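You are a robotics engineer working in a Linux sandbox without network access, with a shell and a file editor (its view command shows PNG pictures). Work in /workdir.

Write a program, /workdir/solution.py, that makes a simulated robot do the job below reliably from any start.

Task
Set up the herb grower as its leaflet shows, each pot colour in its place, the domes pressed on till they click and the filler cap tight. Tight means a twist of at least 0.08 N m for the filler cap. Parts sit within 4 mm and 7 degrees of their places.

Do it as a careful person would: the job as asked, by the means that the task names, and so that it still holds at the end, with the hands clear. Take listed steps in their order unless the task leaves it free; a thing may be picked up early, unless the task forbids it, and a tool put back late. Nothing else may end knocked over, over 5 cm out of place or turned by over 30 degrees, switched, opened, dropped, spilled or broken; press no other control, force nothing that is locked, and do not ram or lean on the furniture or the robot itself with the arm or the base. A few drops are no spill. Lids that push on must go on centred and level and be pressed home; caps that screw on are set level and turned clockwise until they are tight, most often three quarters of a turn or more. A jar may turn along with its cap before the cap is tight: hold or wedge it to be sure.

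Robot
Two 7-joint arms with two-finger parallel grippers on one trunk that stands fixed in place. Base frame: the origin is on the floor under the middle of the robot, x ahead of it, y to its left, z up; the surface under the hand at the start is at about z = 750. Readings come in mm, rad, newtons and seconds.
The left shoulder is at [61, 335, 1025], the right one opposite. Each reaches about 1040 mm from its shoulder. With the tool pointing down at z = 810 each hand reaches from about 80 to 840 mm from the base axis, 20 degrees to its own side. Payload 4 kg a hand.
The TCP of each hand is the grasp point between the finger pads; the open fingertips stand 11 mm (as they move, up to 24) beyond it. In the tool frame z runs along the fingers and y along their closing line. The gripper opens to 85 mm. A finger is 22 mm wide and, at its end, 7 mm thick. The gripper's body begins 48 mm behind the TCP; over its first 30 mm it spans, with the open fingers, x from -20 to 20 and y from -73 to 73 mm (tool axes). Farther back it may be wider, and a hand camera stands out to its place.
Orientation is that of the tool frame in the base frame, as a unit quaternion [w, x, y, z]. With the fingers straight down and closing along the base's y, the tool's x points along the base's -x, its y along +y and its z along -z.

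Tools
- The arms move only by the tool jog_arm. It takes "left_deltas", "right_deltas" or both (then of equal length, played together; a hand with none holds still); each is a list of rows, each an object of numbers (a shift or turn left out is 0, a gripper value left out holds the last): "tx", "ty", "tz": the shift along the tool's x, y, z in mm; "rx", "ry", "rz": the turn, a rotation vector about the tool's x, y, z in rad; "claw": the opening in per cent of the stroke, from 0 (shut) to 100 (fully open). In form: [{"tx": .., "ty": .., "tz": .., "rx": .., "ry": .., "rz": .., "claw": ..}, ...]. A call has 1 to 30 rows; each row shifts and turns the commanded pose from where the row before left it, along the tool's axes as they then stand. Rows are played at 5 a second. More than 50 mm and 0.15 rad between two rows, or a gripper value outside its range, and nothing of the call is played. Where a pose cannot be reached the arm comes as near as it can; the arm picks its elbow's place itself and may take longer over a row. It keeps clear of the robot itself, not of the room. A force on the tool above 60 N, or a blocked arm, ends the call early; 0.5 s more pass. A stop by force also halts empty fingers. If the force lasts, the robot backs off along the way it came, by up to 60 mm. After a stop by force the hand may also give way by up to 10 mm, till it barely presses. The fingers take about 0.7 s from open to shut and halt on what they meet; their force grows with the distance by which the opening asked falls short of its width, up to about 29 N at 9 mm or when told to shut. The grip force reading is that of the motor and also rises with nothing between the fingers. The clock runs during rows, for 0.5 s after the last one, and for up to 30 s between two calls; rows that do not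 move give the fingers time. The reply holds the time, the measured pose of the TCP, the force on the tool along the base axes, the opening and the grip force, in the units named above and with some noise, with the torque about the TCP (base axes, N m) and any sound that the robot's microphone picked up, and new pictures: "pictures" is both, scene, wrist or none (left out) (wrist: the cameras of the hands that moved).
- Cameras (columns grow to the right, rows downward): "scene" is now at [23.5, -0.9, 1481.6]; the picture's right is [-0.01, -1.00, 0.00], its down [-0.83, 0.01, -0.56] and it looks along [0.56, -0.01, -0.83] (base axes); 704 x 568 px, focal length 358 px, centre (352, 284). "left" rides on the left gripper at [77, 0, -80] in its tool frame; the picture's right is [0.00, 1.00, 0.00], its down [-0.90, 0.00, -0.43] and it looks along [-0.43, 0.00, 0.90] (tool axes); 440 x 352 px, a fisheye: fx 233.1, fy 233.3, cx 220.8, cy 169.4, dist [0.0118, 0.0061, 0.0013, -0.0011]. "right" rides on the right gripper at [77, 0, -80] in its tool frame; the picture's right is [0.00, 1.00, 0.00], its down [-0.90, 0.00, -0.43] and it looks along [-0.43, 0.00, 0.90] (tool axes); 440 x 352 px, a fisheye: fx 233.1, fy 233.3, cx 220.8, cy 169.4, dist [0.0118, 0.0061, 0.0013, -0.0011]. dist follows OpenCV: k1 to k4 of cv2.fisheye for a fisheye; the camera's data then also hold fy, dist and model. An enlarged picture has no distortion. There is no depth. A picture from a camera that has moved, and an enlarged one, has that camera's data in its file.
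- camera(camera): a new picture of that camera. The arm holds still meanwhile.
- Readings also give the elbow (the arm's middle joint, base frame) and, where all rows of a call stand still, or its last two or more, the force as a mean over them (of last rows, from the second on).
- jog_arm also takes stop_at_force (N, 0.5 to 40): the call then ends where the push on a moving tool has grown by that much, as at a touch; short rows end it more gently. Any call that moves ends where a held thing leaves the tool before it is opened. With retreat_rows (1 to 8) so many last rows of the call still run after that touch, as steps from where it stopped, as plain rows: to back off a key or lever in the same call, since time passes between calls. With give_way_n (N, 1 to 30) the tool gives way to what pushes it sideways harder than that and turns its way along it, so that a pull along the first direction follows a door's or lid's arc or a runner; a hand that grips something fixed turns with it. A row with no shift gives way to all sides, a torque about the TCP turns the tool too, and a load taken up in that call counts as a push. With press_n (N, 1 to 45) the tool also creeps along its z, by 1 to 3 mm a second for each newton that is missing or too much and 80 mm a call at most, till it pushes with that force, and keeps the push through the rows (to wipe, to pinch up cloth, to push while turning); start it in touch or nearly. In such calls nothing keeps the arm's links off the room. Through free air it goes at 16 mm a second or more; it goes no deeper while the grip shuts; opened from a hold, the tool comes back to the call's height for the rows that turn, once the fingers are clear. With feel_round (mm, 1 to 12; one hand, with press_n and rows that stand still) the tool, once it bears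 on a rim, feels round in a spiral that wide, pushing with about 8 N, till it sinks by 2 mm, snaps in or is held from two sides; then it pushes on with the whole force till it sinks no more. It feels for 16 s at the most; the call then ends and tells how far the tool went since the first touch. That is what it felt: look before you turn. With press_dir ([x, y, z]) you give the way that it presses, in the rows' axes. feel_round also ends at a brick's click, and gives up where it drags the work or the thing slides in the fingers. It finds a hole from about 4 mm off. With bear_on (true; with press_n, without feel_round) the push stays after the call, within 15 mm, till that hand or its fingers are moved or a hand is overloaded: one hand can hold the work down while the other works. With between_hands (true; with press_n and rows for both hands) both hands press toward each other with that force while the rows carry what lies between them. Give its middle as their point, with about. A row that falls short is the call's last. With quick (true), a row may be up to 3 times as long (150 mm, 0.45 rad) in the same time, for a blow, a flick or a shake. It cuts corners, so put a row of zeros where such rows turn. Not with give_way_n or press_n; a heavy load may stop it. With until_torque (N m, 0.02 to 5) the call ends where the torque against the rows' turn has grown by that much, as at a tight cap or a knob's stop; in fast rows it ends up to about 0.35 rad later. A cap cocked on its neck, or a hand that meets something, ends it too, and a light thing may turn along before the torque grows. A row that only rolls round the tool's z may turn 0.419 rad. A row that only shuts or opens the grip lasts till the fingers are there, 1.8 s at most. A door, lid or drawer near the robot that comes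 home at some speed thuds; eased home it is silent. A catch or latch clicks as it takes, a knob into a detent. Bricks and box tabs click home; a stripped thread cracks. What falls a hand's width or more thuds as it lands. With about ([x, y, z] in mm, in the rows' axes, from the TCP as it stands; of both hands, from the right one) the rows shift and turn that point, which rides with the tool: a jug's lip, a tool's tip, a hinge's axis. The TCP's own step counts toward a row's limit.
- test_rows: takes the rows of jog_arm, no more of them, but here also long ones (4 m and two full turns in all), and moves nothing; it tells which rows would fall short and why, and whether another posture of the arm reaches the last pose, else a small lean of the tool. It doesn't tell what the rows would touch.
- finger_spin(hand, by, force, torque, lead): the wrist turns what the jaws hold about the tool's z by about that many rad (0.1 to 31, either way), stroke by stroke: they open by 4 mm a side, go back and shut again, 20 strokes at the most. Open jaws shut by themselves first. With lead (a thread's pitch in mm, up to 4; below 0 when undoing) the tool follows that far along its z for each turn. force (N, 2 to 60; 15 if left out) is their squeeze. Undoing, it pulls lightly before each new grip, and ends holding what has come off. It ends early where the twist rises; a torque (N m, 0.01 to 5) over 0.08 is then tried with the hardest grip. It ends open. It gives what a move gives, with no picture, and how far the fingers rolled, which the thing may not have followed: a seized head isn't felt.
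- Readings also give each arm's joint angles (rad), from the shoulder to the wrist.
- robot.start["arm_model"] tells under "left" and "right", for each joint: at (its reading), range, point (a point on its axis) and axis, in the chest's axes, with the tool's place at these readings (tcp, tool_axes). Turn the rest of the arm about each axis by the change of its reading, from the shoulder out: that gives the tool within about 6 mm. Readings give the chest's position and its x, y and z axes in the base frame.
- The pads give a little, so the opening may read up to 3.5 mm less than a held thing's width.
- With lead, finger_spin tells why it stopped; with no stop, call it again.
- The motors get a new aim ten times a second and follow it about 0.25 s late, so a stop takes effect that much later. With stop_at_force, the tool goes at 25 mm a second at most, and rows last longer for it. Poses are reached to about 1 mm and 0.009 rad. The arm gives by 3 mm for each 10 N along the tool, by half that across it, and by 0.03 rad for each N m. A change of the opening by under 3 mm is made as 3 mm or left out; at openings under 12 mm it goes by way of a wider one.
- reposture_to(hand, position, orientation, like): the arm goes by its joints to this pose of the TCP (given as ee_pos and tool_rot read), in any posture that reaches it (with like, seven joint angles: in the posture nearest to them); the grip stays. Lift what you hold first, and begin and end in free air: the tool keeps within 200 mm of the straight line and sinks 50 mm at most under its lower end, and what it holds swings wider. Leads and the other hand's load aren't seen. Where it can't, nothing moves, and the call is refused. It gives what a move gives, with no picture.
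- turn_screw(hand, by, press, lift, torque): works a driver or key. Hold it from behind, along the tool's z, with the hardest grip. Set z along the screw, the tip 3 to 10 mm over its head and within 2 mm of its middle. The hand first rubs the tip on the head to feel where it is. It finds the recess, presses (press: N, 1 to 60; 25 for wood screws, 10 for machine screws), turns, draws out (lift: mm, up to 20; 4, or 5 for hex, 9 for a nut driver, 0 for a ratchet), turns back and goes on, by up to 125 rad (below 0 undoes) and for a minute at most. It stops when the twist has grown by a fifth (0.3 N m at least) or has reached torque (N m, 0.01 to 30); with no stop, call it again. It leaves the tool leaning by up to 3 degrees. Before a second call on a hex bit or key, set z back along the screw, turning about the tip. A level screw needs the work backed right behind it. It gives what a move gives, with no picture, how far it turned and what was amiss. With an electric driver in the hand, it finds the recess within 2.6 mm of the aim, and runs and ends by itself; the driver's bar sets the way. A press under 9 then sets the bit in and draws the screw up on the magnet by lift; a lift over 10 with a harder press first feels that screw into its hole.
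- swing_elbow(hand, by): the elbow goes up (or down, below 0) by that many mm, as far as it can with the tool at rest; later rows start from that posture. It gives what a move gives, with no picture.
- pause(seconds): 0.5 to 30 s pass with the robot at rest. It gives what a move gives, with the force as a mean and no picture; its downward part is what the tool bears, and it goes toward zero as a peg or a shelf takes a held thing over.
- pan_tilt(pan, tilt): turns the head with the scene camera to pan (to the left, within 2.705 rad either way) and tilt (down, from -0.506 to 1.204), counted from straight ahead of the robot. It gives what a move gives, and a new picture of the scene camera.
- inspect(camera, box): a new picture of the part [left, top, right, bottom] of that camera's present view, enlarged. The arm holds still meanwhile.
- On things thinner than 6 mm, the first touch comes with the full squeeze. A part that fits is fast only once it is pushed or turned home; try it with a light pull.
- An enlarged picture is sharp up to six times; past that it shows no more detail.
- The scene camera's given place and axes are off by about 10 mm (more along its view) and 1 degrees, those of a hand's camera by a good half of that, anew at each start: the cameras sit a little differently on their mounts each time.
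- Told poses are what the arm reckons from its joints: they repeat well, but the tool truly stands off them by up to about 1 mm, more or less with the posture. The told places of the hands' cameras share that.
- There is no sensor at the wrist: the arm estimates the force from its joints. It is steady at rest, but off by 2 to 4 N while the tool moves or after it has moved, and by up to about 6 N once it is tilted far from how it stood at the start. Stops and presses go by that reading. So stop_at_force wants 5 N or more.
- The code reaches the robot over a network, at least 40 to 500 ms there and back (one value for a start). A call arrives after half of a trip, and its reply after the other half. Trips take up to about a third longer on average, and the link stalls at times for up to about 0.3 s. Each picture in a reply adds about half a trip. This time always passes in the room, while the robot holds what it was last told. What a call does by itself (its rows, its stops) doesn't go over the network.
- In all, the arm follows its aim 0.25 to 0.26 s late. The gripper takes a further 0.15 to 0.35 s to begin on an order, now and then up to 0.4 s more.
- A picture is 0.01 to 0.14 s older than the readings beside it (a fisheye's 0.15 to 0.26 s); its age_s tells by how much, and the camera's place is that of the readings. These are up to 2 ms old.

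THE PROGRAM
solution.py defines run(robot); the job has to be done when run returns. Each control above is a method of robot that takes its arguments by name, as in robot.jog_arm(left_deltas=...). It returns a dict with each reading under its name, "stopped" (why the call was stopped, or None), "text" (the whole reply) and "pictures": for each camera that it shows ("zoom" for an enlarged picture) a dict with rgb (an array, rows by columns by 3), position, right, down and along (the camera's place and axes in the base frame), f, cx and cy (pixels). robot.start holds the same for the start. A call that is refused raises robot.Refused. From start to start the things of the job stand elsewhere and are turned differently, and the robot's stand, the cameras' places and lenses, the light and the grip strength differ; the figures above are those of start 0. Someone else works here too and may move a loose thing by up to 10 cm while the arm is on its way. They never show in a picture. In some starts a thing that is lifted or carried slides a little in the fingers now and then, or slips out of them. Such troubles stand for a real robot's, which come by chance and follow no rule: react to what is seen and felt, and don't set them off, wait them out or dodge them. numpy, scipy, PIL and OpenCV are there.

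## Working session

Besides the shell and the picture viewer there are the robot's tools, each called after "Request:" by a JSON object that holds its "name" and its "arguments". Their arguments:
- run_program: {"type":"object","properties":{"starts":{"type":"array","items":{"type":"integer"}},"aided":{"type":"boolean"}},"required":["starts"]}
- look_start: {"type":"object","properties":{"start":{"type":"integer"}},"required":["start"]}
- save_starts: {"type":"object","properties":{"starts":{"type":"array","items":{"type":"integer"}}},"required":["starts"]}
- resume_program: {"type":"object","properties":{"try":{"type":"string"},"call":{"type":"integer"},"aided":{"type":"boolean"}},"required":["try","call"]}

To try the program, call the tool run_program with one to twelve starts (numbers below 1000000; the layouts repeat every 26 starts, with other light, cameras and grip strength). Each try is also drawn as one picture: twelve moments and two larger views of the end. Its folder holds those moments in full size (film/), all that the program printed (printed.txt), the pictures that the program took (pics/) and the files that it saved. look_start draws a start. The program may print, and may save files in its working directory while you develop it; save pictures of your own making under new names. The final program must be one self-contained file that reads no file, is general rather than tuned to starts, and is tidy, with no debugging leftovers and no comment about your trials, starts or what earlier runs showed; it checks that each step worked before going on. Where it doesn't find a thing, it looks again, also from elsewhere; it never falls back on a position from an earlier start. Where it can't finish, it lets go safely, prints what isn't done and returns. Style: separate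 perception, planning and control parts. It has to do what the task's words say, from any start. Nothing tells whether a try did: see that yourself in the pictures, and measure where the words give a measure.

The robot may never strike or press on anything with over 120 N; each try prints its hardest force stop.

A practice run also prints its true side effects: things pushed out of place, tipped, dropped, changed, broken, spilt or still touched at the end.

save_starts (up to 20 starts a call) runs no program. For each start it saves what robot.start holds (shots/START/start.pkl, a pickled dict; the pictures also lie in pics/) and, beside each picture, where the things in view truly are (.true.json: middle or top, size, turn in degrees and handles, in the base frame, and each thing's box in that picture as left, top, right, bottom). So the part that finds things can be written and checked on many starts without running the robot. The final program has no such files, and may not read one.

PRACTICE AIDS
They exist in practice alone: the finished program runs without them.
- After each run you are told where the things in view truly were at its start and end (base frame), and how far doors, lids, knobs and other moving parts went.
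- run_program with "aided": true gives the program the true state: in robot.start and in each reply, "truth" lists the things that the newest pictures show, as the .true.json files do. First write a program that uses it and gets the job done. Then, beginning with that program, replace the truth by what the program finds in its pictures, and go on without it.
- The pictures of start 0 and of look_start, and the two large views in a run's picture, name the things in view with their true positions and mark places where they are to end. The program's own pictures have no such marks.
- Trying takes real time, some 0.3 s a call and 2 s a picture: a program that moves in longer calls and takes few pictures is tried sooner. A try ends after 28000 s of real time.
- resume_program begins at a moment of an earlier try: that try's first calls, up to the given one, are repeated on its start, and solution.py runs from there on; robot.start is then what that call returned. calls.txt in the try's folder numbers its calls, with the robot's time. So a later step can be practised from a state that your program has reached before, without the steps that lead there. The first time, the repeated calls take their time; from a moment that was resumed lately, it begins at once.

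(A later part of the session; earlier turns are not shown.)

```bash
cd /workdir && ./mk.sh final && cat dev/p0_geometry.py dev/p1_kit.py
```

```text
2219 solution.py
"""Sets up the herb grower as its leaflet shows.

The parts of this file, in order: geometry, the kit, perception, planning, control, the job.
Lengths are in mm and angles in rad; the base frame has x ahead, y to the left and z up.
"""
import copy
from contextlib import suppress
from functools import lru_cache
from itertools import chain

import cv2
import numpy as np
from scipy.spatial import ConvexHull
from scipy.spatial.transform import Rotation

# ======================================================================================
# Geometry
# ======================================================================================

X, Y, Z = np.eye(3)
DEG = np.pi / 180


def turn(vector):
    """The rotation matrix of a rotation vector."""
    return cv2.Rodrigues(np.asarray(vector, float))[0]


def turn_vector(matrix):
    return Rotation.from_matrix(matrix).as_rotvec()


def unit(vector):
    return vector / (np.linalg.norm(vector, axis=-1, keepdims=True) + 1e-12)


def length(vector):
    return float(np.linalg.norm(vector))


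def wrap(angle):
    return (angle + np.pi) % (2 * np.pi) - np.pi


def ramp(value, low, high):
    """0 at `low`, 1 at `high` and beyond; `high` may be the smaller one."""
    return np.clip((value - low) / (high - low), 0, 1)


def bearing(vector):
    return float(np.arctan2(vector[1], vector[0]))


def angle_between(a, b):
    return float(np.arctan2(length(np.cross(a, b)), a @ b))


def turn_onto(a, b):
    """The least rotation that takes direction a to direction b."""
    return turn(unit(np.cross(a, b)) * angle_between(a, b))


class Pose:
    """A rigid transform; `@` chains poses and calling it moves points."""

    def __init__(self, p=(0, 0, 0), R=np.eye(3)):
        self.p = np.array(p, float)
        self.R = np.array(R, float)

    def __matmul__(self, other):
        return Pose(self.R @ other.p + self.p, self.R @ other.R)

    def __call__(self, points):
        return np.asarray(points, float) @ self.R.T + self.p

    def inverse(self):
        return Pose(-self.R.T @ self.p, self.R.T)

    def shifted(self, by):
        return Pose(self.p + by, self.R)

    def moved(self, twist, pivot):
        """Shifted by twist[:3] and turned by twist[3:] about the point `pivot`."""
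        R = turn(twist[3:])
        return Pose(R @ (self.p - pivot) + pivot + twist[:3], R @ self.R)


def flat_pose(x, y, z, yaw=0.0):
    return Pose((x, y, z), turn(Z * yaw))


def box(xs, ys, zs):
    """The corners of a box."""
    return np.array([(x, y, z) for x in xs for y in ys for z in zs], float)


def plate(xs, ys, z):
    return box(xs, ys, (z,))


def lathe(profile, at=(0, 0), sides=48):
    """The vertices of a round convex solid from its (radius, height) pairs."""
    a = np.arange(sides) * 2 * np.pi / sides
    return np.vstack([np.c_[at[0] + r * np.cos(a), at[1] + r * np.sin(a), np.full(sides, float(z))]
                      for r, z in profile])


def faces(solid):
    """The planes (outward normal, offset) that bound a convex solid."""
    return np.unique(ConvexHull(solid).equations.round(5), axis=0)


def skin(solids, spacing):
    """Points all over the surface of some convex solids."""
    points = []
    for solid in solids:
        for corners in solid[ConvexHull(solid).simplices]:
            n = int(np.ceil(1.5 * np.linalg.norm(corners - np.roll(corners, 1, 0), axis=1).max() / spacing))
            points.append(np.array([(i, j, n - i - j) for i in range(n + 1) for j in range(n + 1 - i)]) @ corners / n)
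    points = np.vstack(list(solids) + points)
    return points[np.unique(np.round(points / spacing), axis=0, return_index=True)[1]]


# ======================================================================================
# The kit: the shapes of its parts, and their places as the leaflet shows them
# ======================================================================================

TABLE = 750.0


class Grip:
    """Where a part may be held, in the part's own frame."""

    def __init__(self, point, width, depth, axis=None, firm=True, least=None):
        self.point = np.array(point, float)     # midway between the pads
        self.width = width
        self.least = least or 0.82 * width      # the narrowest opening that still means that the part is held
        self.depth = depth                      # how far below the point the fingers reach
        self.axis = axis                        # the closing line; None for any line across a round part
        self.firm = firm                        # whether the part can be pushed home by it


class Kind:
    """A kind of part. Its frame has z up and the origin under the part as it stands when mounted."""

    def __init__(self, name, colour, solids, count=1, marks=None, holes=(), rings=(), grips=(), spare_grips=(),
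                 rests=None, is_round=False, shading=None, alike=(), crown=None):
        self.name, self.colour, self.count = name, colour, count
        self.solids = solids                    # convex pieces that make up its body
        self.marks = marks or solids            # convex pieces whose outline shows in pictures
        self.holes = holes                      # pairs of the upper and lower edge of each hole
        self.rings = rings                      # circles round it that show from close by
        self.crown = crown                      # the piece that alone has its colour while it stands upright
        self.grips = grips
        self.spare_grips = spare_grips          # for a part that lies where the usual ones don't get at it
        self.is_round = is_round
        self.shading = shading                  # its marks' edges: +1 lighter, -1 darker, 0 either, None by colour
        self.rests = rests or [np.eye(3)]       # the attitudes in which it can lie, the likeliest first
        self.points = np.vstack(solids)
        self.middle = (self.points.min(0) + self.points.max(0)) / 2
        self.size = float(np.ptp(self.points, axis=0).max())
        self.height = float(np.ptp(self.points[:, 2]))
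        self.faces = [faces(solid) for solid in solids]
        self.skin = skin(solids, 8)
        if is_round:
            alike = [Z * yaw for yaw in np.arange(15, 360, 15) * DEG]
        self.held = self.seated = self          # the features to know it by in the hand, and in its seat
        self.symmetries = [Pose()] + [Pose().moved(np.r_[0, 0, 0, vector], self.middle) for vector in alike]

    def patches(self, pose):
        """The convex pieces that show in its colour when it is in this pose, in the base frame."""
        return [pose(piece) for piece in ([self.crown] if self.crown is not None and pose.R[2, 2] > 0.9 else self.marks)]

    def showing(self, marks=(), holes=(), rings=(), shading=0, colour=None):
        """This kind with other features to know it by."""
        kind = copy.copy(self)
        kind.marks, kind.holes, kind.rings, kind.shading = list(marks), holes, rings, shading
        kind.colour = colour or self.colour
        return kind

    def squeezed(self, line, share):
        """This round kind as it looks while a grip along a line leaves it a share of its width."""
        across = np.cross(line, Z)
        squeeze = np.eye(3) + (1 - share) * (0.1 * np.outer(across, across) - np.outer(line, line))
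        return self.showing([mark @ squeeze for mark in self.marks], rings=[ring @ squeeze for ring in self.rings],
                            shading=self.shading)


def lying(rise):
    """The attitude of a round part on its side, its top end raised by this angle."""
    return turn(Y * (np.pi / 2 - rise))


POT_SHOULDER, POT_STEP, POT_TOP, POT_FLOOR = 39.5, 43.8, 51.0, 3.3


def pot_kind(colour, count):
    solids = [lathe([(13, 0), (18, POT_SHOULDER)]), lathe([(22.3, POT_SHOULDER), (22.3, 50), (21.3, POT_TOP)])]
    return Kind(colour + ' pot', colour, solids, count, grips=[Grip((0, 0, 45.5), 44.6, 10.5)],
                spare_grips=[Grip((0, 0, 47), 44.6, 6), Grip((0, 0, 9), 28.3, 7), Grip((0, 0, 25.5), POT_TOP, 17, Z)],
                rests=[np.eye(3), lying(12.7 * DEG), turn(Y * np.pi)], is_round=True)


POTS = {'green': pot_kind('green', 2), 'yellow': pot_kind('yellow', 2), 'purple': pot_kind('purple', 1)}
PLUG = Kind('plug', 'brown', [lathe([(9.8, 0), (12.5, 54)])], 5, grips=[Grip((0, 0, 48), 24.5, 11)],
            spare_grips=[Grip((0, 0, z), 19.8 + z / 11, 9) for z in (3, 14, 30, 54)] + [Grip((0, 0, 28), 56, 9, Z)],
            rests=[np.eye(3), lying(2.9 * DEG)], is_round=True)
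DOME_CROWN = [(19, 31), (17, 34), (11, 36.3), (0, 37)]
DOME = Kind('dome', 'clear', [lathe([(18.6, 0), (19, 1)] + DOME_CROWN)], 5, crown=lathe(DOME_CROWN),
            rings=[lathe([(19, z)]) for z in (9.4, 11.3, 30.3)],
            grips=[Grip((0, 0, 19), 38, 8.5)], rests=[np.eye(3), lying(0)], is_round=True,
            spare_grips=[Grip((0, 0, 26), 38, 5, firm=False), Grip((0, 0, 18.5), 37, 17, Z)])
CAP = Kind('filler cap', 'orange', [lathe([(15, 0), (15, 14)])], grips=[Grip((0, 0, 8), 30, 4.5)],
           spare_grips=[Grip((0, 0, 7), 14, 9, Z, firm=False)], rests=[np.eye(3), lying(0), turn(Y * np.pi)], is_round=True)
CAP_HOLLOW = CAP.showing(holes=[(lathe([(11.5, 0)]),) * 2])
CAP_PITCH, CAP_TORQUE = 2.8, 0.16
FLOAT_COLLAR = 50.0
FLOAT_HEAD = [lathe([(10.5, FLOAT_COLLAR), (10.5, 53.3)]), lathe([(7.5, 53.3), (7.5, 78), (5.5, 80)])]
FLOAT = Kind('level float', 'red', [lathe([(6, 0), (6, FLOAT_COLLAR)])] + FLOAT_HEAD, marks=FLOAT_HEAD,
             grips=[Grip((0, 0, 67), 15, 11)], spare_grips=[Grip((0, 0, 28), 12, 5)],
             rests=[np.eye(3), lying(5 * DEG)], is_round=True)
POLE_LENGTH = 190.0
POLE = Kind('lamp pole', 'grey', [box((-6, 6), (-10, 10), (0, POLE_LENGTH))], shading=+1, rests=[lying(0)],
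            marks=[box((-6,), (-10, 10), (0, POLE_LENGTH))], alike=np.eye(3) * np.pi,
            grips=[Grip((0, 0, 150), 20, 5, Y), Grip((0, 0, 40), 20, 5, Y),
                   Grip((0, 0, 95), 20, 5, Y, firm=False)])
LAMP_SOCKET = 30.0
LAMP_BLOCKS = [((-111.5, -56.8), (-84.7, 84.7), (0, 8)), ((-99.5, -10.3), (-8.8, 8.8), (8, 25)),
               ((-10.3, 10.3), (-14.2, 14.2), (2, 31.8))]
LAMP = Kind('lamp', 'grey', [box(*block) for block in LAMP_BLOCKS], shading=+1,
            marks=[plate(xs, ys, zs[1]) for xs, ys, zs in LAMP_BLOCKS],
            grips=[Grip((0, 0, 20), 28.4, 13, Y), Grip((-66, 0, 18), 17.6, 8.5, Y, firm=False),
                   Grip((-84, 30, 4), 54.7, 3, X, firm=False), Grip((-84, -30, 4), 54.7, 3, X, firm=False)])

# The deck's frame is the tank's but for its height: x runs to the back, where the socket is, and y to the left.
DECK_LIP, DECK_TOP, NECK_TOP = 8.0, 12.5, 25.5
POT_PLACES = [('green', (34.5, 75)), ('purple', (34.5, 0)), ('yellow', (34.5, -75)),
              ('yellow', (-32, 40)), ('green', (-32, -40))]
FLOAT_PLACE, CAP_PLACE = (-44, 96), (-44, -95.5)
DECK_HOLES = [(18.3, place) for _, place in POT_PLACES] + [(6.8, FLOAT_PLACE)]
DECK_PLATE = box((-75, 75), (-120, 120), (DECK_LIP, DECK_TOP))
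DECK = Kind('pot deck', 'dark', [DECK_PLATE, box((-71, 71), (-116, 116), (0, DECK_LIP)),
                                 box((-35, -5), (-5, 5), (DECK_TOP, 31)),
                                 lathe([(11, DECK_TOP), (11, NECK_TOP)], CAP_PLACE)], shading=-1,
            marks=[DECK_PLATE], grips=[Grip((-20, 0, 23), 10, 8.5, Y)],
            holes=[(lathe([(r, DECK_TOP)], at), lathe([(r, DECK_LIP)], at)) for r, at in DECK_HOLES])
TANK_RIM, SOCKET_X, SOCKET_FLOOR = 69.5, 84.7, 29.7
TANK = Kind('tank', 'grey', [box((-75, 75), (-120, 120), (0, TANK_RIM)), box((75, 94), (-13.6, 13.6), (0, TANK_RIM))],
            marks=[plate((-75, 75), (-120, 120), TANK_RIM), plate((75.4, 94), (-13.6, 13.6), TANK_RIM)], shading=+1,
            holes=[(plate((-71.5, 71.5), (-116.5, 116.5), TANK_RIM),) * 2,
                   (plate((SOCKET_X - 6.4, SOCKET_X + 6.4), (-10.3, 10.3), TANK_RIM),) * 2])
RACK_PLATE = 5.0
RACK = Kind('rack', 'dark', [box((-21.5, 21.5), (-142, 142), (0, RACK_PLATE))] +
            [lathe([(14, RACK_PLATE), (14, 18)], (0, y), 12) for y in (122, 72, 22, -28, -78)] +
            [lathe([(10, RACK_PLATE), (10, 25)], (0, -126), 12)],
            marks=[box((-21.5, 21.5), (-142, 142), (0, RACK_PLATE))], shading=-1)

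DECK.seated = DECK.showing([box((-75.2, 75.2), (-120.2, 120.2), (DECK_LIP, DECK_TOP))], shading=-1)
DECK.held = DECK.showing(DECK.seated.marks, DECK.holes, shading=-1)
PLUG.seated = PLUG.showing([lathe([(12.5, 54)])], shading=None, colour='peat')
FLOAT.held = FLOAT.seated = FLOAT.showing(FLOAT.solids)
POLE.held = POLE.showing([box((-6, 6), (-9.75, 9.75), (0, POLE_LENGTH))])
POLE.seated = POLE.showing(POLE.solids + [plate((-6, 6), (-10, 10), POLE_LENGTH)])
LAMP.held = LAMP.seated = LAMP.showing(LAMP.marks)

KINDS = [RACK, DECK, LAMP, POLE, *POTS.values(), PLUG, CAP, FLOAT, DOME]


class Thing:
    """One part, where it is believed to be."""

    def __init__(self, kind, pose, score=1.0):
        self.kind, self.pose, self.score = kind, pose, score

    @property
    def middle(self):
        return self.pose(self.kind.middle)

    @property
    def upright(self):
        return self.pose.R[2, 2] > 0.95

    @property
    def bottom(self):
        return self.pose(self.kind.points)[:, 2].min()

    @property
    def top(self):
        return self.pose(self.kind.points)[:, 2].max()

    @property
    def colour(self):
        """The colour that it shows: a clear part looks grey over the dark deck."""
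        return 'grey' if self.kind is DOME and self.middle[2] > TABLE + TANK_RIM else self.kind.colour

    def solids(self):
        return [self.pose(solid) for solid in self.kind.solids]

    def depth_of(self, points):
        """How deep each point lies inside this part; below zero outside it."""
        local = self.pose.inverse()(points)
        return np.max([-(local @ planes[:, :3].T + planes[:, 3]).max(-1) for planes in self.kind.faces], axis=0)

    def hides(self, eye, points):
        """Which points lie behind this part as seen from `eye`."""
        hidden = np.zeros(len(points), bool)
        inverse = self.pose.inverse()
        eye, rays = inverse(eye), (points - eye) @ self.pose.R
        for planes in self.kind.faces:
            outside, rate = planes[:, :3] @ eye + planes[:, 3] - 0.3, rays @ planes[:, :3].T
            crossing = -outside / np.where(rate == 0, 1e-9, rate)
            enters, leaves = np.where(rate < 0, crossing, 0).max(1), np.where(rate >= 0, crossing, 0.995).min(1)
            hidden |= enters < leaves
        return hidden


def solids_of(things):
    return [solid for thing in things for solid in thing.solids()]


def resting(kind, attitude, yaw, xy, floor):
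    """The pose of a part that rests on a level floor with its middle over xy."""
    R = turn(Z * yaw) @ attitude
    middle = R @ kind.middle
    return Pose((xy[0] - middle[0], xy[1] - middle[1], floor - (kind.points @ R[2]).min()), R)


class Seat:
    """Where a part is to go: its pose on the part in another seat, and how it goes in."""

    def __init__(self, kind, base, offset, mouth=None, entry=0.0, drop=0.0, push=0.0, thread=0.0):
        self.kind, self.base, self.offset = kind, base, offset
        self.mouth = mouth                      # the features of the carrier to aim by
        self.entry = entry                      # how far above its seat the part can first touch something
        self.drop = drop                        # from how far above its seat it may be left to slide home
        self.push = push                        # the force that it is pressed home with
        self.thread = thread                    # how much of the way it has to be screwed
        self.part = None                        # the part in it, once that is mounted

    @property
    def carrier(self):
        return self.base and self.base.part

    @property
    def pose(self):
        return self.carrier.pose @ self.offset if self.base else self.offset

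    @property
    def mouth_corners(self):
        return self.carrier.pose(np.vstack(self.mouth.marks + [upper for upper, _ in self.mouth.holes]))


def leaflet():
    """The seats of the grower in the order of the leaflet's steps; the first is the tank's."""
    *pot_holes, float_hole = (DECK.showing(holes=[hole]) for hole in DECK.holes)
    bore = lathe([(8.4, NECK_TOP)], CAP_PLACE)
    neck = DECK.showing([lathe([(10.9, NECK_TOP)], CAP_PLACE)], [(bore, bore)])
    socket = TANK.showing([DECK.seated.marks[0] + Z * (TANK_RIM - DECK_LIP), TANK.marks[1]], TANK.holes[1:])
    pole_top = POLE.showing([plate((-5.6, 5.6), (-9.6, 9.6), POLE_LENGTH)])

    tank = Seat(TANK, None, Pose())
    deck = Seat(DECK, tank, Pose((0, 0, TANK_RIM - DECK_LIP)), TANK, DECK_LIP)
    pots = [Seat(POTS[colour], deck, Pose((*place, DECK_TOP - POT_SHOULDER)), hole, POT_SHOULDER, drop=14)
            for (colour, place), hole in zip(POT_PLACES, pot_holes)]
    rims = [pot.kind.showing(pot.kind.marks[1:], shading=None) for pot in pots]
    plugs = [Seat(PLUG, pot, Pose((0, 0, POT_FLOOR)), rim, POT_TOP - POT_FLOOR, drop=22) for pot, rim in zip(pots, rims)]
    domes = [Seat(DOME, pot, Pose((0, 0, POT_STEP)), rim, 16, push=28) for pot, rim in zip(pots, rims)]
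    cap = Seat(CAP, deck, Pose((*CAP_PLACE, NECK_TOP - 11)), neck, 11, push=10, thread=5.5)
    level = Seat(FLOAT, deck, Pose((*FLOAT_PLACE, DECK_TOP - FLOAT_COLLAR)), float_hole, FLOAT_COLLAR, drop=14)
    pole = Seat(POLE, tank, Pose((SOCKET_X, 0, SOCKET_FLOOR)), socket, TANK_RIM - SOCKET_FLOOR, push=12)
    lamp = Seat(LAMP, pole, Pose((0, 0, POLE_LENGTH - LAMP_SOCKET)), pole_top, LAMP_SOCKET - 2, push=10)
    return [tank, deck, *pots, *plugs, *domes, cap, level, pole, lamp]


# ---- The hand, in the tool frame -------------------------------------------------------

STROKE = 85.0
CAMERA = Pose((77, 0, -80), np.array([[0, -0.9032, -0.4293], [1, 0, 0], [0, -0.4293, 0.9032]]))
HAND_BODY = [lathe([(36, -76), (46, -135), (47, -310)], sides=16), box((-64, -35), (-22, 22), (-128, -68)),
             box((35, 104), (-17, 17), (-114, -72)), box((35, 84), (-50, 50), (-168, -122))]


def tip_reach(gap):
    """How far the fingertips stand beyond the TCP at this opening; they swing on links."""
    return float(np.sqrt(57.15 ** 2 - (gap / 2 - 5.2) ** 2) - 32.8)


def finger_solids(gap, tip=None):
    half, tip = gap / 2, tip_reach(gap) if tip is None else tip
    finger = np.vstack([plate((-11, 11), (half, half + 7), tip), plate((-11, 11), (half, half + 13), tip - 36)])
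    link = np.vstack([plate((-14, 14), (half, half + 16), tip - 36), plate((-20, 20), (half - 4, half + 31), tip - 50),
                      plate((-20, 20), (0, max(half + 31, 50)), -78)])
    return [finger, finger * (1, -1, 1), link, link * (1, -1, 1), box((-20, 20), (-38, 38), (-78, -48))]


@lru_cache(maxsize=None)
def hand_skin(gap, width):
    """Points on the hand, its body padded, its fingers this far apart and as far out as when they hold that width."""
    solids = finger_solids(gap, tip_reach(width))
    body = [solid + 7 * np.sign(solid - solid.mean(0)) for solid in HAND_BODY]
    return np.vstack([skin(solids[:2], 4), skin(solids[2:], 9), skin(body, 14)])
```

```bash
cd /workdir && sed -n 1,400p dev/p2_perception.py
```

```text
# ======================================================================================
# Perception
# ======================================================================================

def disc(radius):
    size = 2 * max(1, int(round(radius))) + 1
    return cv2.getStructuringElement(cv2.MORPH_ELLIPSE, (size, size))


def log_colour(rgb):
    """Brightness, red over green and blue over green, as logarithms."""
    value = np.log(cv2.GaussianBlur(rgb.astype(np.float32), (0, 0), 0.8) + 6)
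    return np.stack([value.mean(-1), value[..., 0] - value[..., 1], value[..., 2] - value[..., 1]], -1)


def fill(mask, pixels, value=1):
    """Paints the convex hull of some pixels."""
    hull = cv2.convexHull(np.round(np.clip(pixels, -1e4, 1e4) * 16).astype(np.int32))
    cv2.fillConvexPoly(mask, hull, value, cv2.LINE_8, 4)


def sample(image, pixels):
    pixels = pixels.astype(np.float32)
    return cv2.remap(image, pixels[..., 0], pixels[..., 1], cv2.INTER_LINEAR, borderMode=cv2.BORDER_REPLICATE)


class Camera:
    """What has been learnt about one camera: its colour cast and how it sits off its told place."""

    def __init__(self, name):
        self.name = name
        self.wood = np.zeros(3)                 # the table top's log colour, the reference for all other colours
        self.mount = np.zeros(6)

    def learn_wood(self, views):
        """Takes the commonest colour of the near part of the table in some views for that of the wood."""
        spots = box(np.arange(380, 780, 6), np.arange(-450, 451, 6), (TABLE,))
        colours = np.vstack([sample(view.colour, view.project(spots)[None])[0, view.shows(spots)] for view in views])
        alike = np.all(abs(colours - np.median(colours, axis=0)) < (0.45, 0.1, 0.12), axis=1)
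        self.wood = np.median(colours[alike], axis=0) + (0.03, 0, 0)


class View:
    """A picture without distortion, with the place that it was taken from."""

    def __init__(self, picture, camera, fingers):
        u, _, v = np.linalg.svd(np.array([picture['right'], picture['down'], picture['along']]).T)
        self.told = Pose(picture['position'], u @ v)
        self.camera = camera
        self.f = picture['f']
        self.centre = np.array([picture['cx'], picture['cy']]) - 0.5
        self.rgb = cv2.GaussianBlur(picture['rgb'].astype(np.float32), (0, 0), 0.6)
        self.colour = log_colour(picture['rgb'])
        self.shape = self.rgb.shape[:2]
        self.grain = float(np.median(np.linalg.norm(np.gradient(self.rgb, axis=1), axis=-1)))
        self.fingers = fingers                  # solids of the hand that stand in the view
        self._likeness = {}

    @property
    def blind(self):
        return self.cover(self.fingers, self.f / 90)

    def eye(self, mount=None):
        mount = self.camera.mount if mount is None else mount
        return self.told @ Pose(mount[:3], turn(mount[3:]))

    def project(self, points, mount=None):
        local = self.eye(mount).inverse()(points)
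        return local[..., :2] / np.maximum(local[..., 2:], 5) * self.f + self.centre

    def unproject(self, pixel, z):
        eye = self.eye()
        ray = eye.R @ np.r_[(np.asarray(pixel) - self.centre) / self.f, 1]
        return eye.p + ray * (z - eye.p[2]) / min(ray[2], -1e-3)

    def scale(self, point):
        """Pixels per mm at a point."""
        return self.f / max(20.0, self.eye().inverse()(point)[2])

    @property
    def table_scale(self):
        return self.scale(self.unproject(np.array(self.shape[::-1]) / 2, TABLE + 25))

    def holds(self, pixels, margin=0):
        return np.all((pixels >= margin) & (pixels <= np.array(self.shape[::-1]) - 1 - margin), axis=-1)

    def cover(self, solids, grow=0):
        """The mask of the pixels that some solids cover."""
        mask = np.zeros(self.shape, np.uint8)
        for solid in solids:
            fill(mask, self.project(solid))
        return (cv2.dilate(mask, disc(grow)) if grow else mask) > 0

    def shows(self, points, covers=()):
        """Which points are in the picture, behind neither the fingers nor any of some things."""
        eye, pixels = self.eye(), self.project(points)
        shown = self.holds(pixels, 4) & (eye.inverse()(points)[:, 2] > 20)
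        shown[shown] = ~self.blind[tuple(np.round(pixels[shown]).astype(int).T[::-1])]
        for cover in covers:
            rays = unit(points[shown] - eye.p)
            if np.any(np.linalg.norm(np.cross(rays, cover.middle - eye.p), axis=1) < 0.8 * cover.kind.size):
                shown[shown] = ~cover.hides(eye.p, points[shown])
        return shown

    def likeness(self, colour):
        """For each pixel, from 0 to 1, how much it looks like this colour."""
        if colour not in self._likeness:
            self._likeness[colour] = self._compute_likeness(colour).astype(np.float32)
        return self._likeness[colour]

    def _compute_likeness(self, colour):
        light, red, blue = np.moveaxis(self.colour - self.camera.wood, -1, 0)
        plain = ramp(red, 0.1, 0.05) * ramp(red, -0.3, -0.2) * ramp(blue, 0.55, 0.42)
        if colour == 'green':
            return ramp(red, -0.18, -0.32) * ramp(blue, 0.35, 0.2)
        if colour == 'yellow':
            return ramp(blue, -0.2, -0.4) * ramp(red, -0.15, -0.05) * ramp(red, 0.42, 0.3)
        if colour == 'purple':
            return ramp(blue, 0.45, 0.65) * ramp(red, 0.02, 0.14)
        if colour == 'orange':
            in_glare = ramp(light, -0.45, -0.3) * ramp(red, 0.22, 0.32) * ramp(blue, -0.4, -0.3) * ramp(blue, 0.05, -0.05)
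            return np.maximum(in_glare, ramp(red, 0.28, 0.42) * ramp(blue + 0.4 * red, 0.02, -0.1))
        if colour == 'red':
            return ramp(red, 0.35, 0.6) * ramp(blue + 0.4 * red, -0.05, 0.1) * ramp(blue, 0.55, 0.4)
        if colour == 'peat':
            return (ramp(red, 0.04, 0.09) * ramp(red, 0.45, 0.33) * ramp(light, -0.05, -0.25)
                    * ramp(blue, -0.42, -0.28) * ramp(blue, 0.3, 0.18))
        if colour == 'brown':
            peat = self.likeness('peat')
            sprout = np.maximum(ramp(red + blue, -0.08, -0.16), ramp(light, -0.6, -0.75) * ramp(blue, 0.1, 0.05))
            near_peat = cv2.dilate(cv2.erode(peat, disc(1)), disc(7 * self.table_scale))
            return np.maximum(peat, sprout * ramp(red, 0.14, 0.1) * near_peat)
        if colour == 'dark':
            return plain * ramp(blue, 0.08, 0.16) * ramp(light, -0.25, -0.45)
        if colour == 'grey':
            return plain * ramp(blue, 0.11, 0.18) * ramp(light, -0.5, -0.3)
        if colour == 'wood':
            return (ramp(red, -0.13, -0.08) * ramp(red, 0.4, 0.3) * ramp(light + ramp(red, 0.1, 0.2), -0.75, -0.6)
                    * ramp(blue, -0.3, -0.2) * ramp(blue - 0.1 * ramp(light, -0.1, 0.1) - 0.3 * np.maximum(red, 0), 0.08, 0.05))
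        return plain * ramp(light, -0.7, -0.45) * ramp(self._narrow(blue), 0.04, 0.12)

    def _narrow(self, channel):
        """What stands out of a channel over no more than a dome's width: not glare, nor large grey things."""
        radius = 26 * self.table_scale
        step = max(1, int(radius / 8))
        small = cv2.resize(np.maximum(channel, -0.02), None, fx=1 / step, fy=1 / step, interpolation=cv2.INTER_AREA)
        broad = cv2.morphologyEx(small, cv2.MORPH_OPEN, disc(radius / step))
        return channel - cv2.resize(broad, self.shape[::-1])


# ---- Fitting a shape to the edges in pictures ----------------------------------------------

def contour(view, pose, solid, spacing=4.0):
    """Points of a convex solid along its outline in a view, with the outward directions in the picture."""
    pixels = view.project(pose(solid))
    order = cv2.convexHull(pixels.astype(np.float32), returnPoints=False)[:, 0]
    start, end = order, np.roll(order, -1)
    sides = pixels[end] - pixels[start]
    lengths = np.linalg.norm(sides, axis=1) + 1e-9
    ends = np.cumsum(lengths)
    along = np.linspace(0, ends[-1], int(np.clip(ends[-1] / spacing, 16, 240)), endpoint=False)
    side = np.searchsorted(ends, along, 'right')
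    share = 1 - (ends[side] - along) / lengths[side]
    points = solid[start[side]] + share[:, None] * (solid[end[side]] - solid[start[side]])
    normals = unit(sides[side][:, ::-1] * (1, -1))
    normals *= np.sign(np.sum(normals * (view.project(pose(points)) - pixels[order].mean(0)), axis=1))[:, None]
    return points, normals


def depth_inside(pixels, corners):
    """How many pixels deep some pixels lie inside the convex hull of the corners."""
    hull = cv2.convexHull(corners.astype(np.float32))
    return np.array([cv2.pointPolygonTest(hull, (float(u), float(v)), True) for u, v in pixels])


def outline(view, kind, pose):
    """The points of a part that make edges from a view's standpoint, with their outward directions."""
    found = []
    for index, mark in enumerate(kind.marks):
        points, normals = contour(view, pose, mark)
        pixels = view.project(pose(points))
        flat = np.ptp(mark[:, 2]) == 0
        covers = kind.solids[index + 1:len(kind.marks)] if flat else kind.marks[:index] + kind.marks[index + 1:]
        keep = np.ones(len(points), bool)
        for cover in covers:
            keep &= depth_inside(pixels, view.project(pose(cover))) < -1
        found.append((points[keep], normals[keep]))
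    for upper, lower in kind.holes:
        for edge, other in [(upper, lower)] if upper is lower else [(upper, lower), (lower, upper)]:
            points, normals = contour(view, pose, edge)
            keep = depth_inside(view.project(pose(points)), view.project(pose(other))) > -0.05
            found.append((points[keep], -normals[keep]))
    for ring in kind.rings if view.scale(pose.p) > 3 else ():
        points, normals = contour(view, pose, ring)
        keep = np.sum(points[:, :2] * (pose.inverse()(view.eye().p) - points)[:, :2], axis=1) > 0
        found.append((points[keep], normals[keep]))
    return [np.vstack(column) for column in zip(*found)]


def share_shown(view, thing, covers=()):
    """The share of a part's outline that is in sight in a view."""
    if view.eye().inverse()(thing.middle)[2] < 30 or not view.holds(view.project(thing.middle), -300):
        return 0.0
    return view.shows(thing.pose(outline(view, thing.kind, thing.pose)[0]), covers).mean()


class Edges:
    """The edges found in one view near where a part's outline is expected."""

    def __init__(self, view, kind, pose, covers, reach):
        self.view = view
        points, normals = outline(view, kind, pose)
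        shown = view.shows(pose(points), covers)
        points, normals = points[shown], normals[shown]
        self.expected = len(points)
        if not self.expected:
            self.points, self.normals, self.pixels = points, normals, normals
            return
        pixels = view.project(pose(points))
        span = int(np.ceil(2 * reach))
        steps = np.arange(-span - 5, span + 6) / 2
        lines = pixels[:, None] + normals[:, None] * steps[None, :, None]
        along = normals[:, None, ::-1] * (1.5, -1.5)
        slope = np.gradient(sum(sample(view.rgb, lines + along * side) for side in (-1, 0, 1)) / 3, 0.5, axis=1)
        strength, weight, least = np.linalg.norm(slope, axis=-1) / np.sqrt(3), 1, max(1.8, view.grain)
        if kind.shading:
            strength = np.maximum(0, -kind.shading * slope[..., 2 if kind.shading > 0 else 1])
        elif kind.shading == 0 or kind.rings and view.scale(pose.p) > 3:
            least = max(0.9, view.grain)
        else:
            like = sample(view.likeness(kind.colour), lines)
            weight = (0.1 + np.roll(like, 4, axis=1)) * (1 - 0.8 * np.roll(like, -4, axis=1))
        peak = (strength >= np.roll(strength, 1, axis=1)) & (strength >= np.roll(strength, -1, axis=1))
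        merit = (np.sqrt(strength) * weight * peak * np.exp(-0.5 * (steps / reach) ** 2))[:, 5:-5]
        rows, best = np.arange(len(points)), merit.argmax(1) + 5
        before, at, after = (strength[rows, best + shift] for shift in (-1, 0, 1))
        offset = steps[best] + 0.25 * (before - after) / np.minimum(before - 2 * at + after, -1e-6)
        keep = (merit.max(1) > 0) & (at > least)
        self.points, self.normals = points[keep], normals[keep]
        self.pixels = (pixels + normals * offset[:, None])[keep]

    def misses(self, pose, mount=None):
        """How far, in pixels, the outline at this pose lies off the found edges."""
        return np.sum((self.view.project(pose(self.points), mount) - self.pixels) * self.normals, axis=1)


def robust_solve(misses, start, sigma, tolerance):
    """The parameters that best remove the misses, disregarding outliers, held near zero by their sigmas."""
    x = start.copy()
    for _ in range(4):
        now = misses(x)
        slopes = np.array([(misses(x + step) - now) / 0.01 for step in np.diag(sigma * 0.01)]).T
        weighted = slopes.T * (0.5 / (1 + (now / tolerance) ** 2) ** 2)
        x -= sigma * np.linalg.solve(weighted @ slopes + np.eye(len(x)), weighted @ now + x / sigma)
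    return x


def agreement(edges, poses):
    """The share of the expected outline that has an edge right on it, with the part at its pose for each view."""
    hits = sum(np.sum(abs(e.misses(pose)) < max(1.0, 0.35 * e.view.scale(pose.p))) for e, pose in zip(edges, poses))
    return hits / max(20, sum(e.expected for e in edges))


def fit(views, thing, sigma, reach=5.0, axes=np.eye(3), pivot=None, covers=()):
    """The pose at which a part's outline lies on the edges in some views, and how well it does.

    `sigma` tells how far the part may be off along and about the axes; `covers` are things that may hide it.
    Several close views may each see it up to a millimetre off, since the arm's place is known no better.
    """
    slack = len(views) > 1 and min(view.scale(thing.middle) for view in views) > 1.2
    sigma = np.r_[np.maximum(sigma, 1e-5), np.full(3 * len(views) * slack, 0.3)]
    pivot = thing.middle if pivot is None else pivot

    def posed(x):
        return thing.pose.moved(np.r_[axes @ x[:3], axes @ x[3:6]], pivot)

    def as_seen(x):
        pose = posed(x)
        return [pose.shifted(np.tanh(shift)) for shift in x[6:].reshape(-1, 3)] if slack else [pose] * len(views)

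    def misses(x):
        return np.concatenate([e.misses(pose) for e, pose in zip(edges, as_seen(x))])

    x = np.zeros(len(sigma))
    for share in (1, 0.6, 0.3, 0.15, 0.1):
        reaches = [max(2.0, share * reach * view.scale(thing.middle)) for view in views]
        edges = [Edges(view, thing.kind, pose, covers, r) for view, pose, r in zip(views, as_seen(x), reaches)]
        x = robust_solve(misses, x, sigma, max(reaches) / 2.5)
    return posed(x), agreement(edges, as_seen(x))


class Scanner:
    """Scores poses of a part by how much of its outline they put within about `step` mm of edges in a view."""

    def __init__(self, view, thing, step, covers=()):
        self.view = view
        self.blur = max(1.0, 0.5 * step * view.scale(thing.middle))
        image = np.log(cv2.GaussianBlur(view.rgb, (0, 0), self.blur) + 20)
        across, down = (cv2.Sobel(image, cv2.CV_32F, *order, ksize=1) * self.blur for order in ((1, 0), (0, 1)))
        self.tensor = np.dstack([(across * across).sum(-1), 2 * (across * down).sum(-1), (down * down).sum(-1)])
        self.unknown = (view.blind | view.cover(solids_of(covers), 3)).astype(np.float32)

    def scores(self, thing, twists, pivot, samples=200):
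        """The score of the part as each of some twists about a pivot moves it."""
        points, normals = outline(self.view, thing.kind, thing.pose)
        points, normals = (rows[::len(points) // samples + 1] for rows in (thing.pose(points), normals))
        weights = np.c_[normals[:, 0] ** 2, normals.prod(1), normals[:, 1] ** 2]
        like, aside = self.view.likeness(thing.kind.colour), 2.5 * self.blur * normals
        scores = []
        for batch in np.array_split(twists, len(twists) // 2000 + 1):
            turns = Rotation.from_rotvec(batch[:, 3:]).as_matrix()
            pixels = self.view.project((points - pivot) @ turns.transpose(0, 2, 1) + pivot + batch[:, None, :3])
            tensors = sample(self.tensor, pixels)
            score = (np.sum(tensors * weights, axis=-1) / (tensors[..., 0] + tensors[..., 2] + 0.03 ** 2)) ** 2
            if thing.kind.shading != 0 and not thing.kind.rings:
                score += 0.5 * (sample(like, pixels - aside) - sample(like, pixels + aside))
            scores.append(np.where(self.view.holds(pixels) & (sample(self.unknown, pixels) < 0.5), score, 0.3).mean(1))
        return np.concatenate(scores)


def seek(view, thing, reach, step, yaws=(0.0,), covers=()):
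    """Like `fit`, for a part that may have slid this far on its support and turned by one of some yaws.

    The quality allows for the camera's being a little nearer or farther than it is taken to be.
    """
    shifts = np.arange(-reach, reach + step / 2, step)
    places = box(shifts, shifts, yaws)
    twists = np.c_[places[:, :2], np.zeros((len(places), 3)), places[:, 2]]
    scores = Scanner(view, thing, step, covers).scores(thing, twists, thing.middle)
    scores -= 0.03 * np.linalg.norm(places[:, :2], axis=1) / reach
    near = Thing(thing.kind, thing.pose.moved(twists[scores.argmax()], thing.middle))
    pose, _ = fit([view], near, (2 * step, 2 * step, 0, 0, 0, 0.03 * (len(yaws) > 1)), 2 * step, covers=covers)
    return pose, fit([view], Thing(thing.kind, pose), (1.5, 1.5, 1.5, 0, 0, 0), 2 * step, covers=covers)[1]


def fit_held(view, load, grip, axes, gap, slid=False):
    """The pose of a part between the fingers, and how well it fits.

    The axes are those at the time of the grasp: level across the fingers, along their closing line, and up.
    A part can be off along the first; one that has slid also along the last and about the second.
    The pole is only taken to turn, since a shift would look no different at the one end of it that shows.
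    """
    pivot, kind = load.pose(grip.point), load.kind.held
    if kind.is_round:
        kind = kind.squeezed(load.pose.R.T @ axes[:, 1], min(1, (gap + 0.8) / grip.width))
    thing = Thing(kind, load.pose)
    lever = np.linalg.norm(kind.points - grip.point, axis=1).max()
    play = np.array((0, 0, 15) if load.kind is POLE else (7, 8, 10) if slid else (2, 0, 0))
    for step, counts in ((1.2, play), (0.5, 4 * (play > 0))):
        steps = box(*(np.arange(-count, count + 1) * step for count in counts))
        twists = np.c_[steps[:, :2] @ axes[:, [0, 2]].T, np.outer(steps[:, 2] / lever, axes[:, 1])]
        scores = Scanner(view, thing, step).scores(thing, twists, pivot) - 0.006 * np.linalg.norm(steps, axis=1)
        thing.pose = thing.pose.moved(twists[scores.argmax()], pivot)
    along, up, about = np.where(play > 0, (1, 1, 0.02), (0.08, 0.08, 0.003))
    return fit([view], thing, (along, 0.3, up, 0.004, about, 0.005), 1.0, axes, pivot)


def fit_resting(views, thing, reach=5.0, covers=(), height=0.0):
    """Fits a part that can only slide and turn on its support."""
    spins = 0 if thing.kind.is_round and abs(thing.pose.R[2, 2]) > 0.9 else 0.1
    return fit(views, thing, (reach, reach, height, 0, 0, spins), reach, covers=covers)


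def fit_free(views, thing, covers=()):
    """The likeliest poses of a round part that may stand, lie or lean in any way, by views from several sides."""
    kind, beside = thing.kind, [cover for cover in covers if cover.top > thing.middle[2]]
    scanners = {step: [Scanner(view, thing, step, beside) for view in views] for step in (4, 2)}

    def placed(pose, vector, step, count):
        """The best score and pose of the part once it is turned by a vector of its own frame and shifted about."""
        guess = Thing(kind, pose @ Pose().moved(np.r_[0, 0, 0, vector], kind.middle))
        shifts = box(*[np.arange(-count, count + 1) * step] * 3)
        scores = sum(scanner.scores(guess, np.c_[shifts, 0 * shifts], guess.middle, 50) for scanner in scanners[step])
        return scores.max(), guess.pose.shifted(shifts[scores.argmax()])

    tilts = [tilt * turn(Z * yaw) @ Y for tilt in np.arange(0, 181, 22.5) * DEG
             for yaw in np.linspace(0, 2 * np.pi, max(1, round(16 * np.sin(tilt))), endpoint=False)]
    coarse = sorted((placed(Pose(thing.middle - kind.middle), tilt, 4, 4) for tilt in tilts), key=lambda way: -way[0])
    poses = []
    for pose in [placed(pose, flip, 4, 1)[1] for _, pose in coarse[:5] for flip in (0 * Y, np.pi * Y)]:
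        _, pose = max((placed(pose, tilt, 2, 3) for tilt in plate(*[(-0.17, 0, 0.17)] * 2, 0)), key=lambda way: way[0])
        for reach in (4.0, 3.0):
            pose, _ = fit(views, Thing(kind, pose), (3, 3, 3, 0.15, 0.15, 0.15), reach, covers=covers)
        poses.append(pose)
    return poses


# ---- Finding parts by colour and silhouette ------------------------------------------------

class Finder:
    """Matches the silhouettes of one kind of part to the patches of its colour in one view."""

    def __init__(self, view, kind, floor, covers):
        self.view, self.kind, self.floor = view, kind, floor
        scale = view.table_scale
        self.shrink = min(1.0, (100 if kind.size > 100 else 36) / (kind.size * scale))
        self.scale = scale * self.shrink
        self.border = int(kind.size * self.scale) + 8
```

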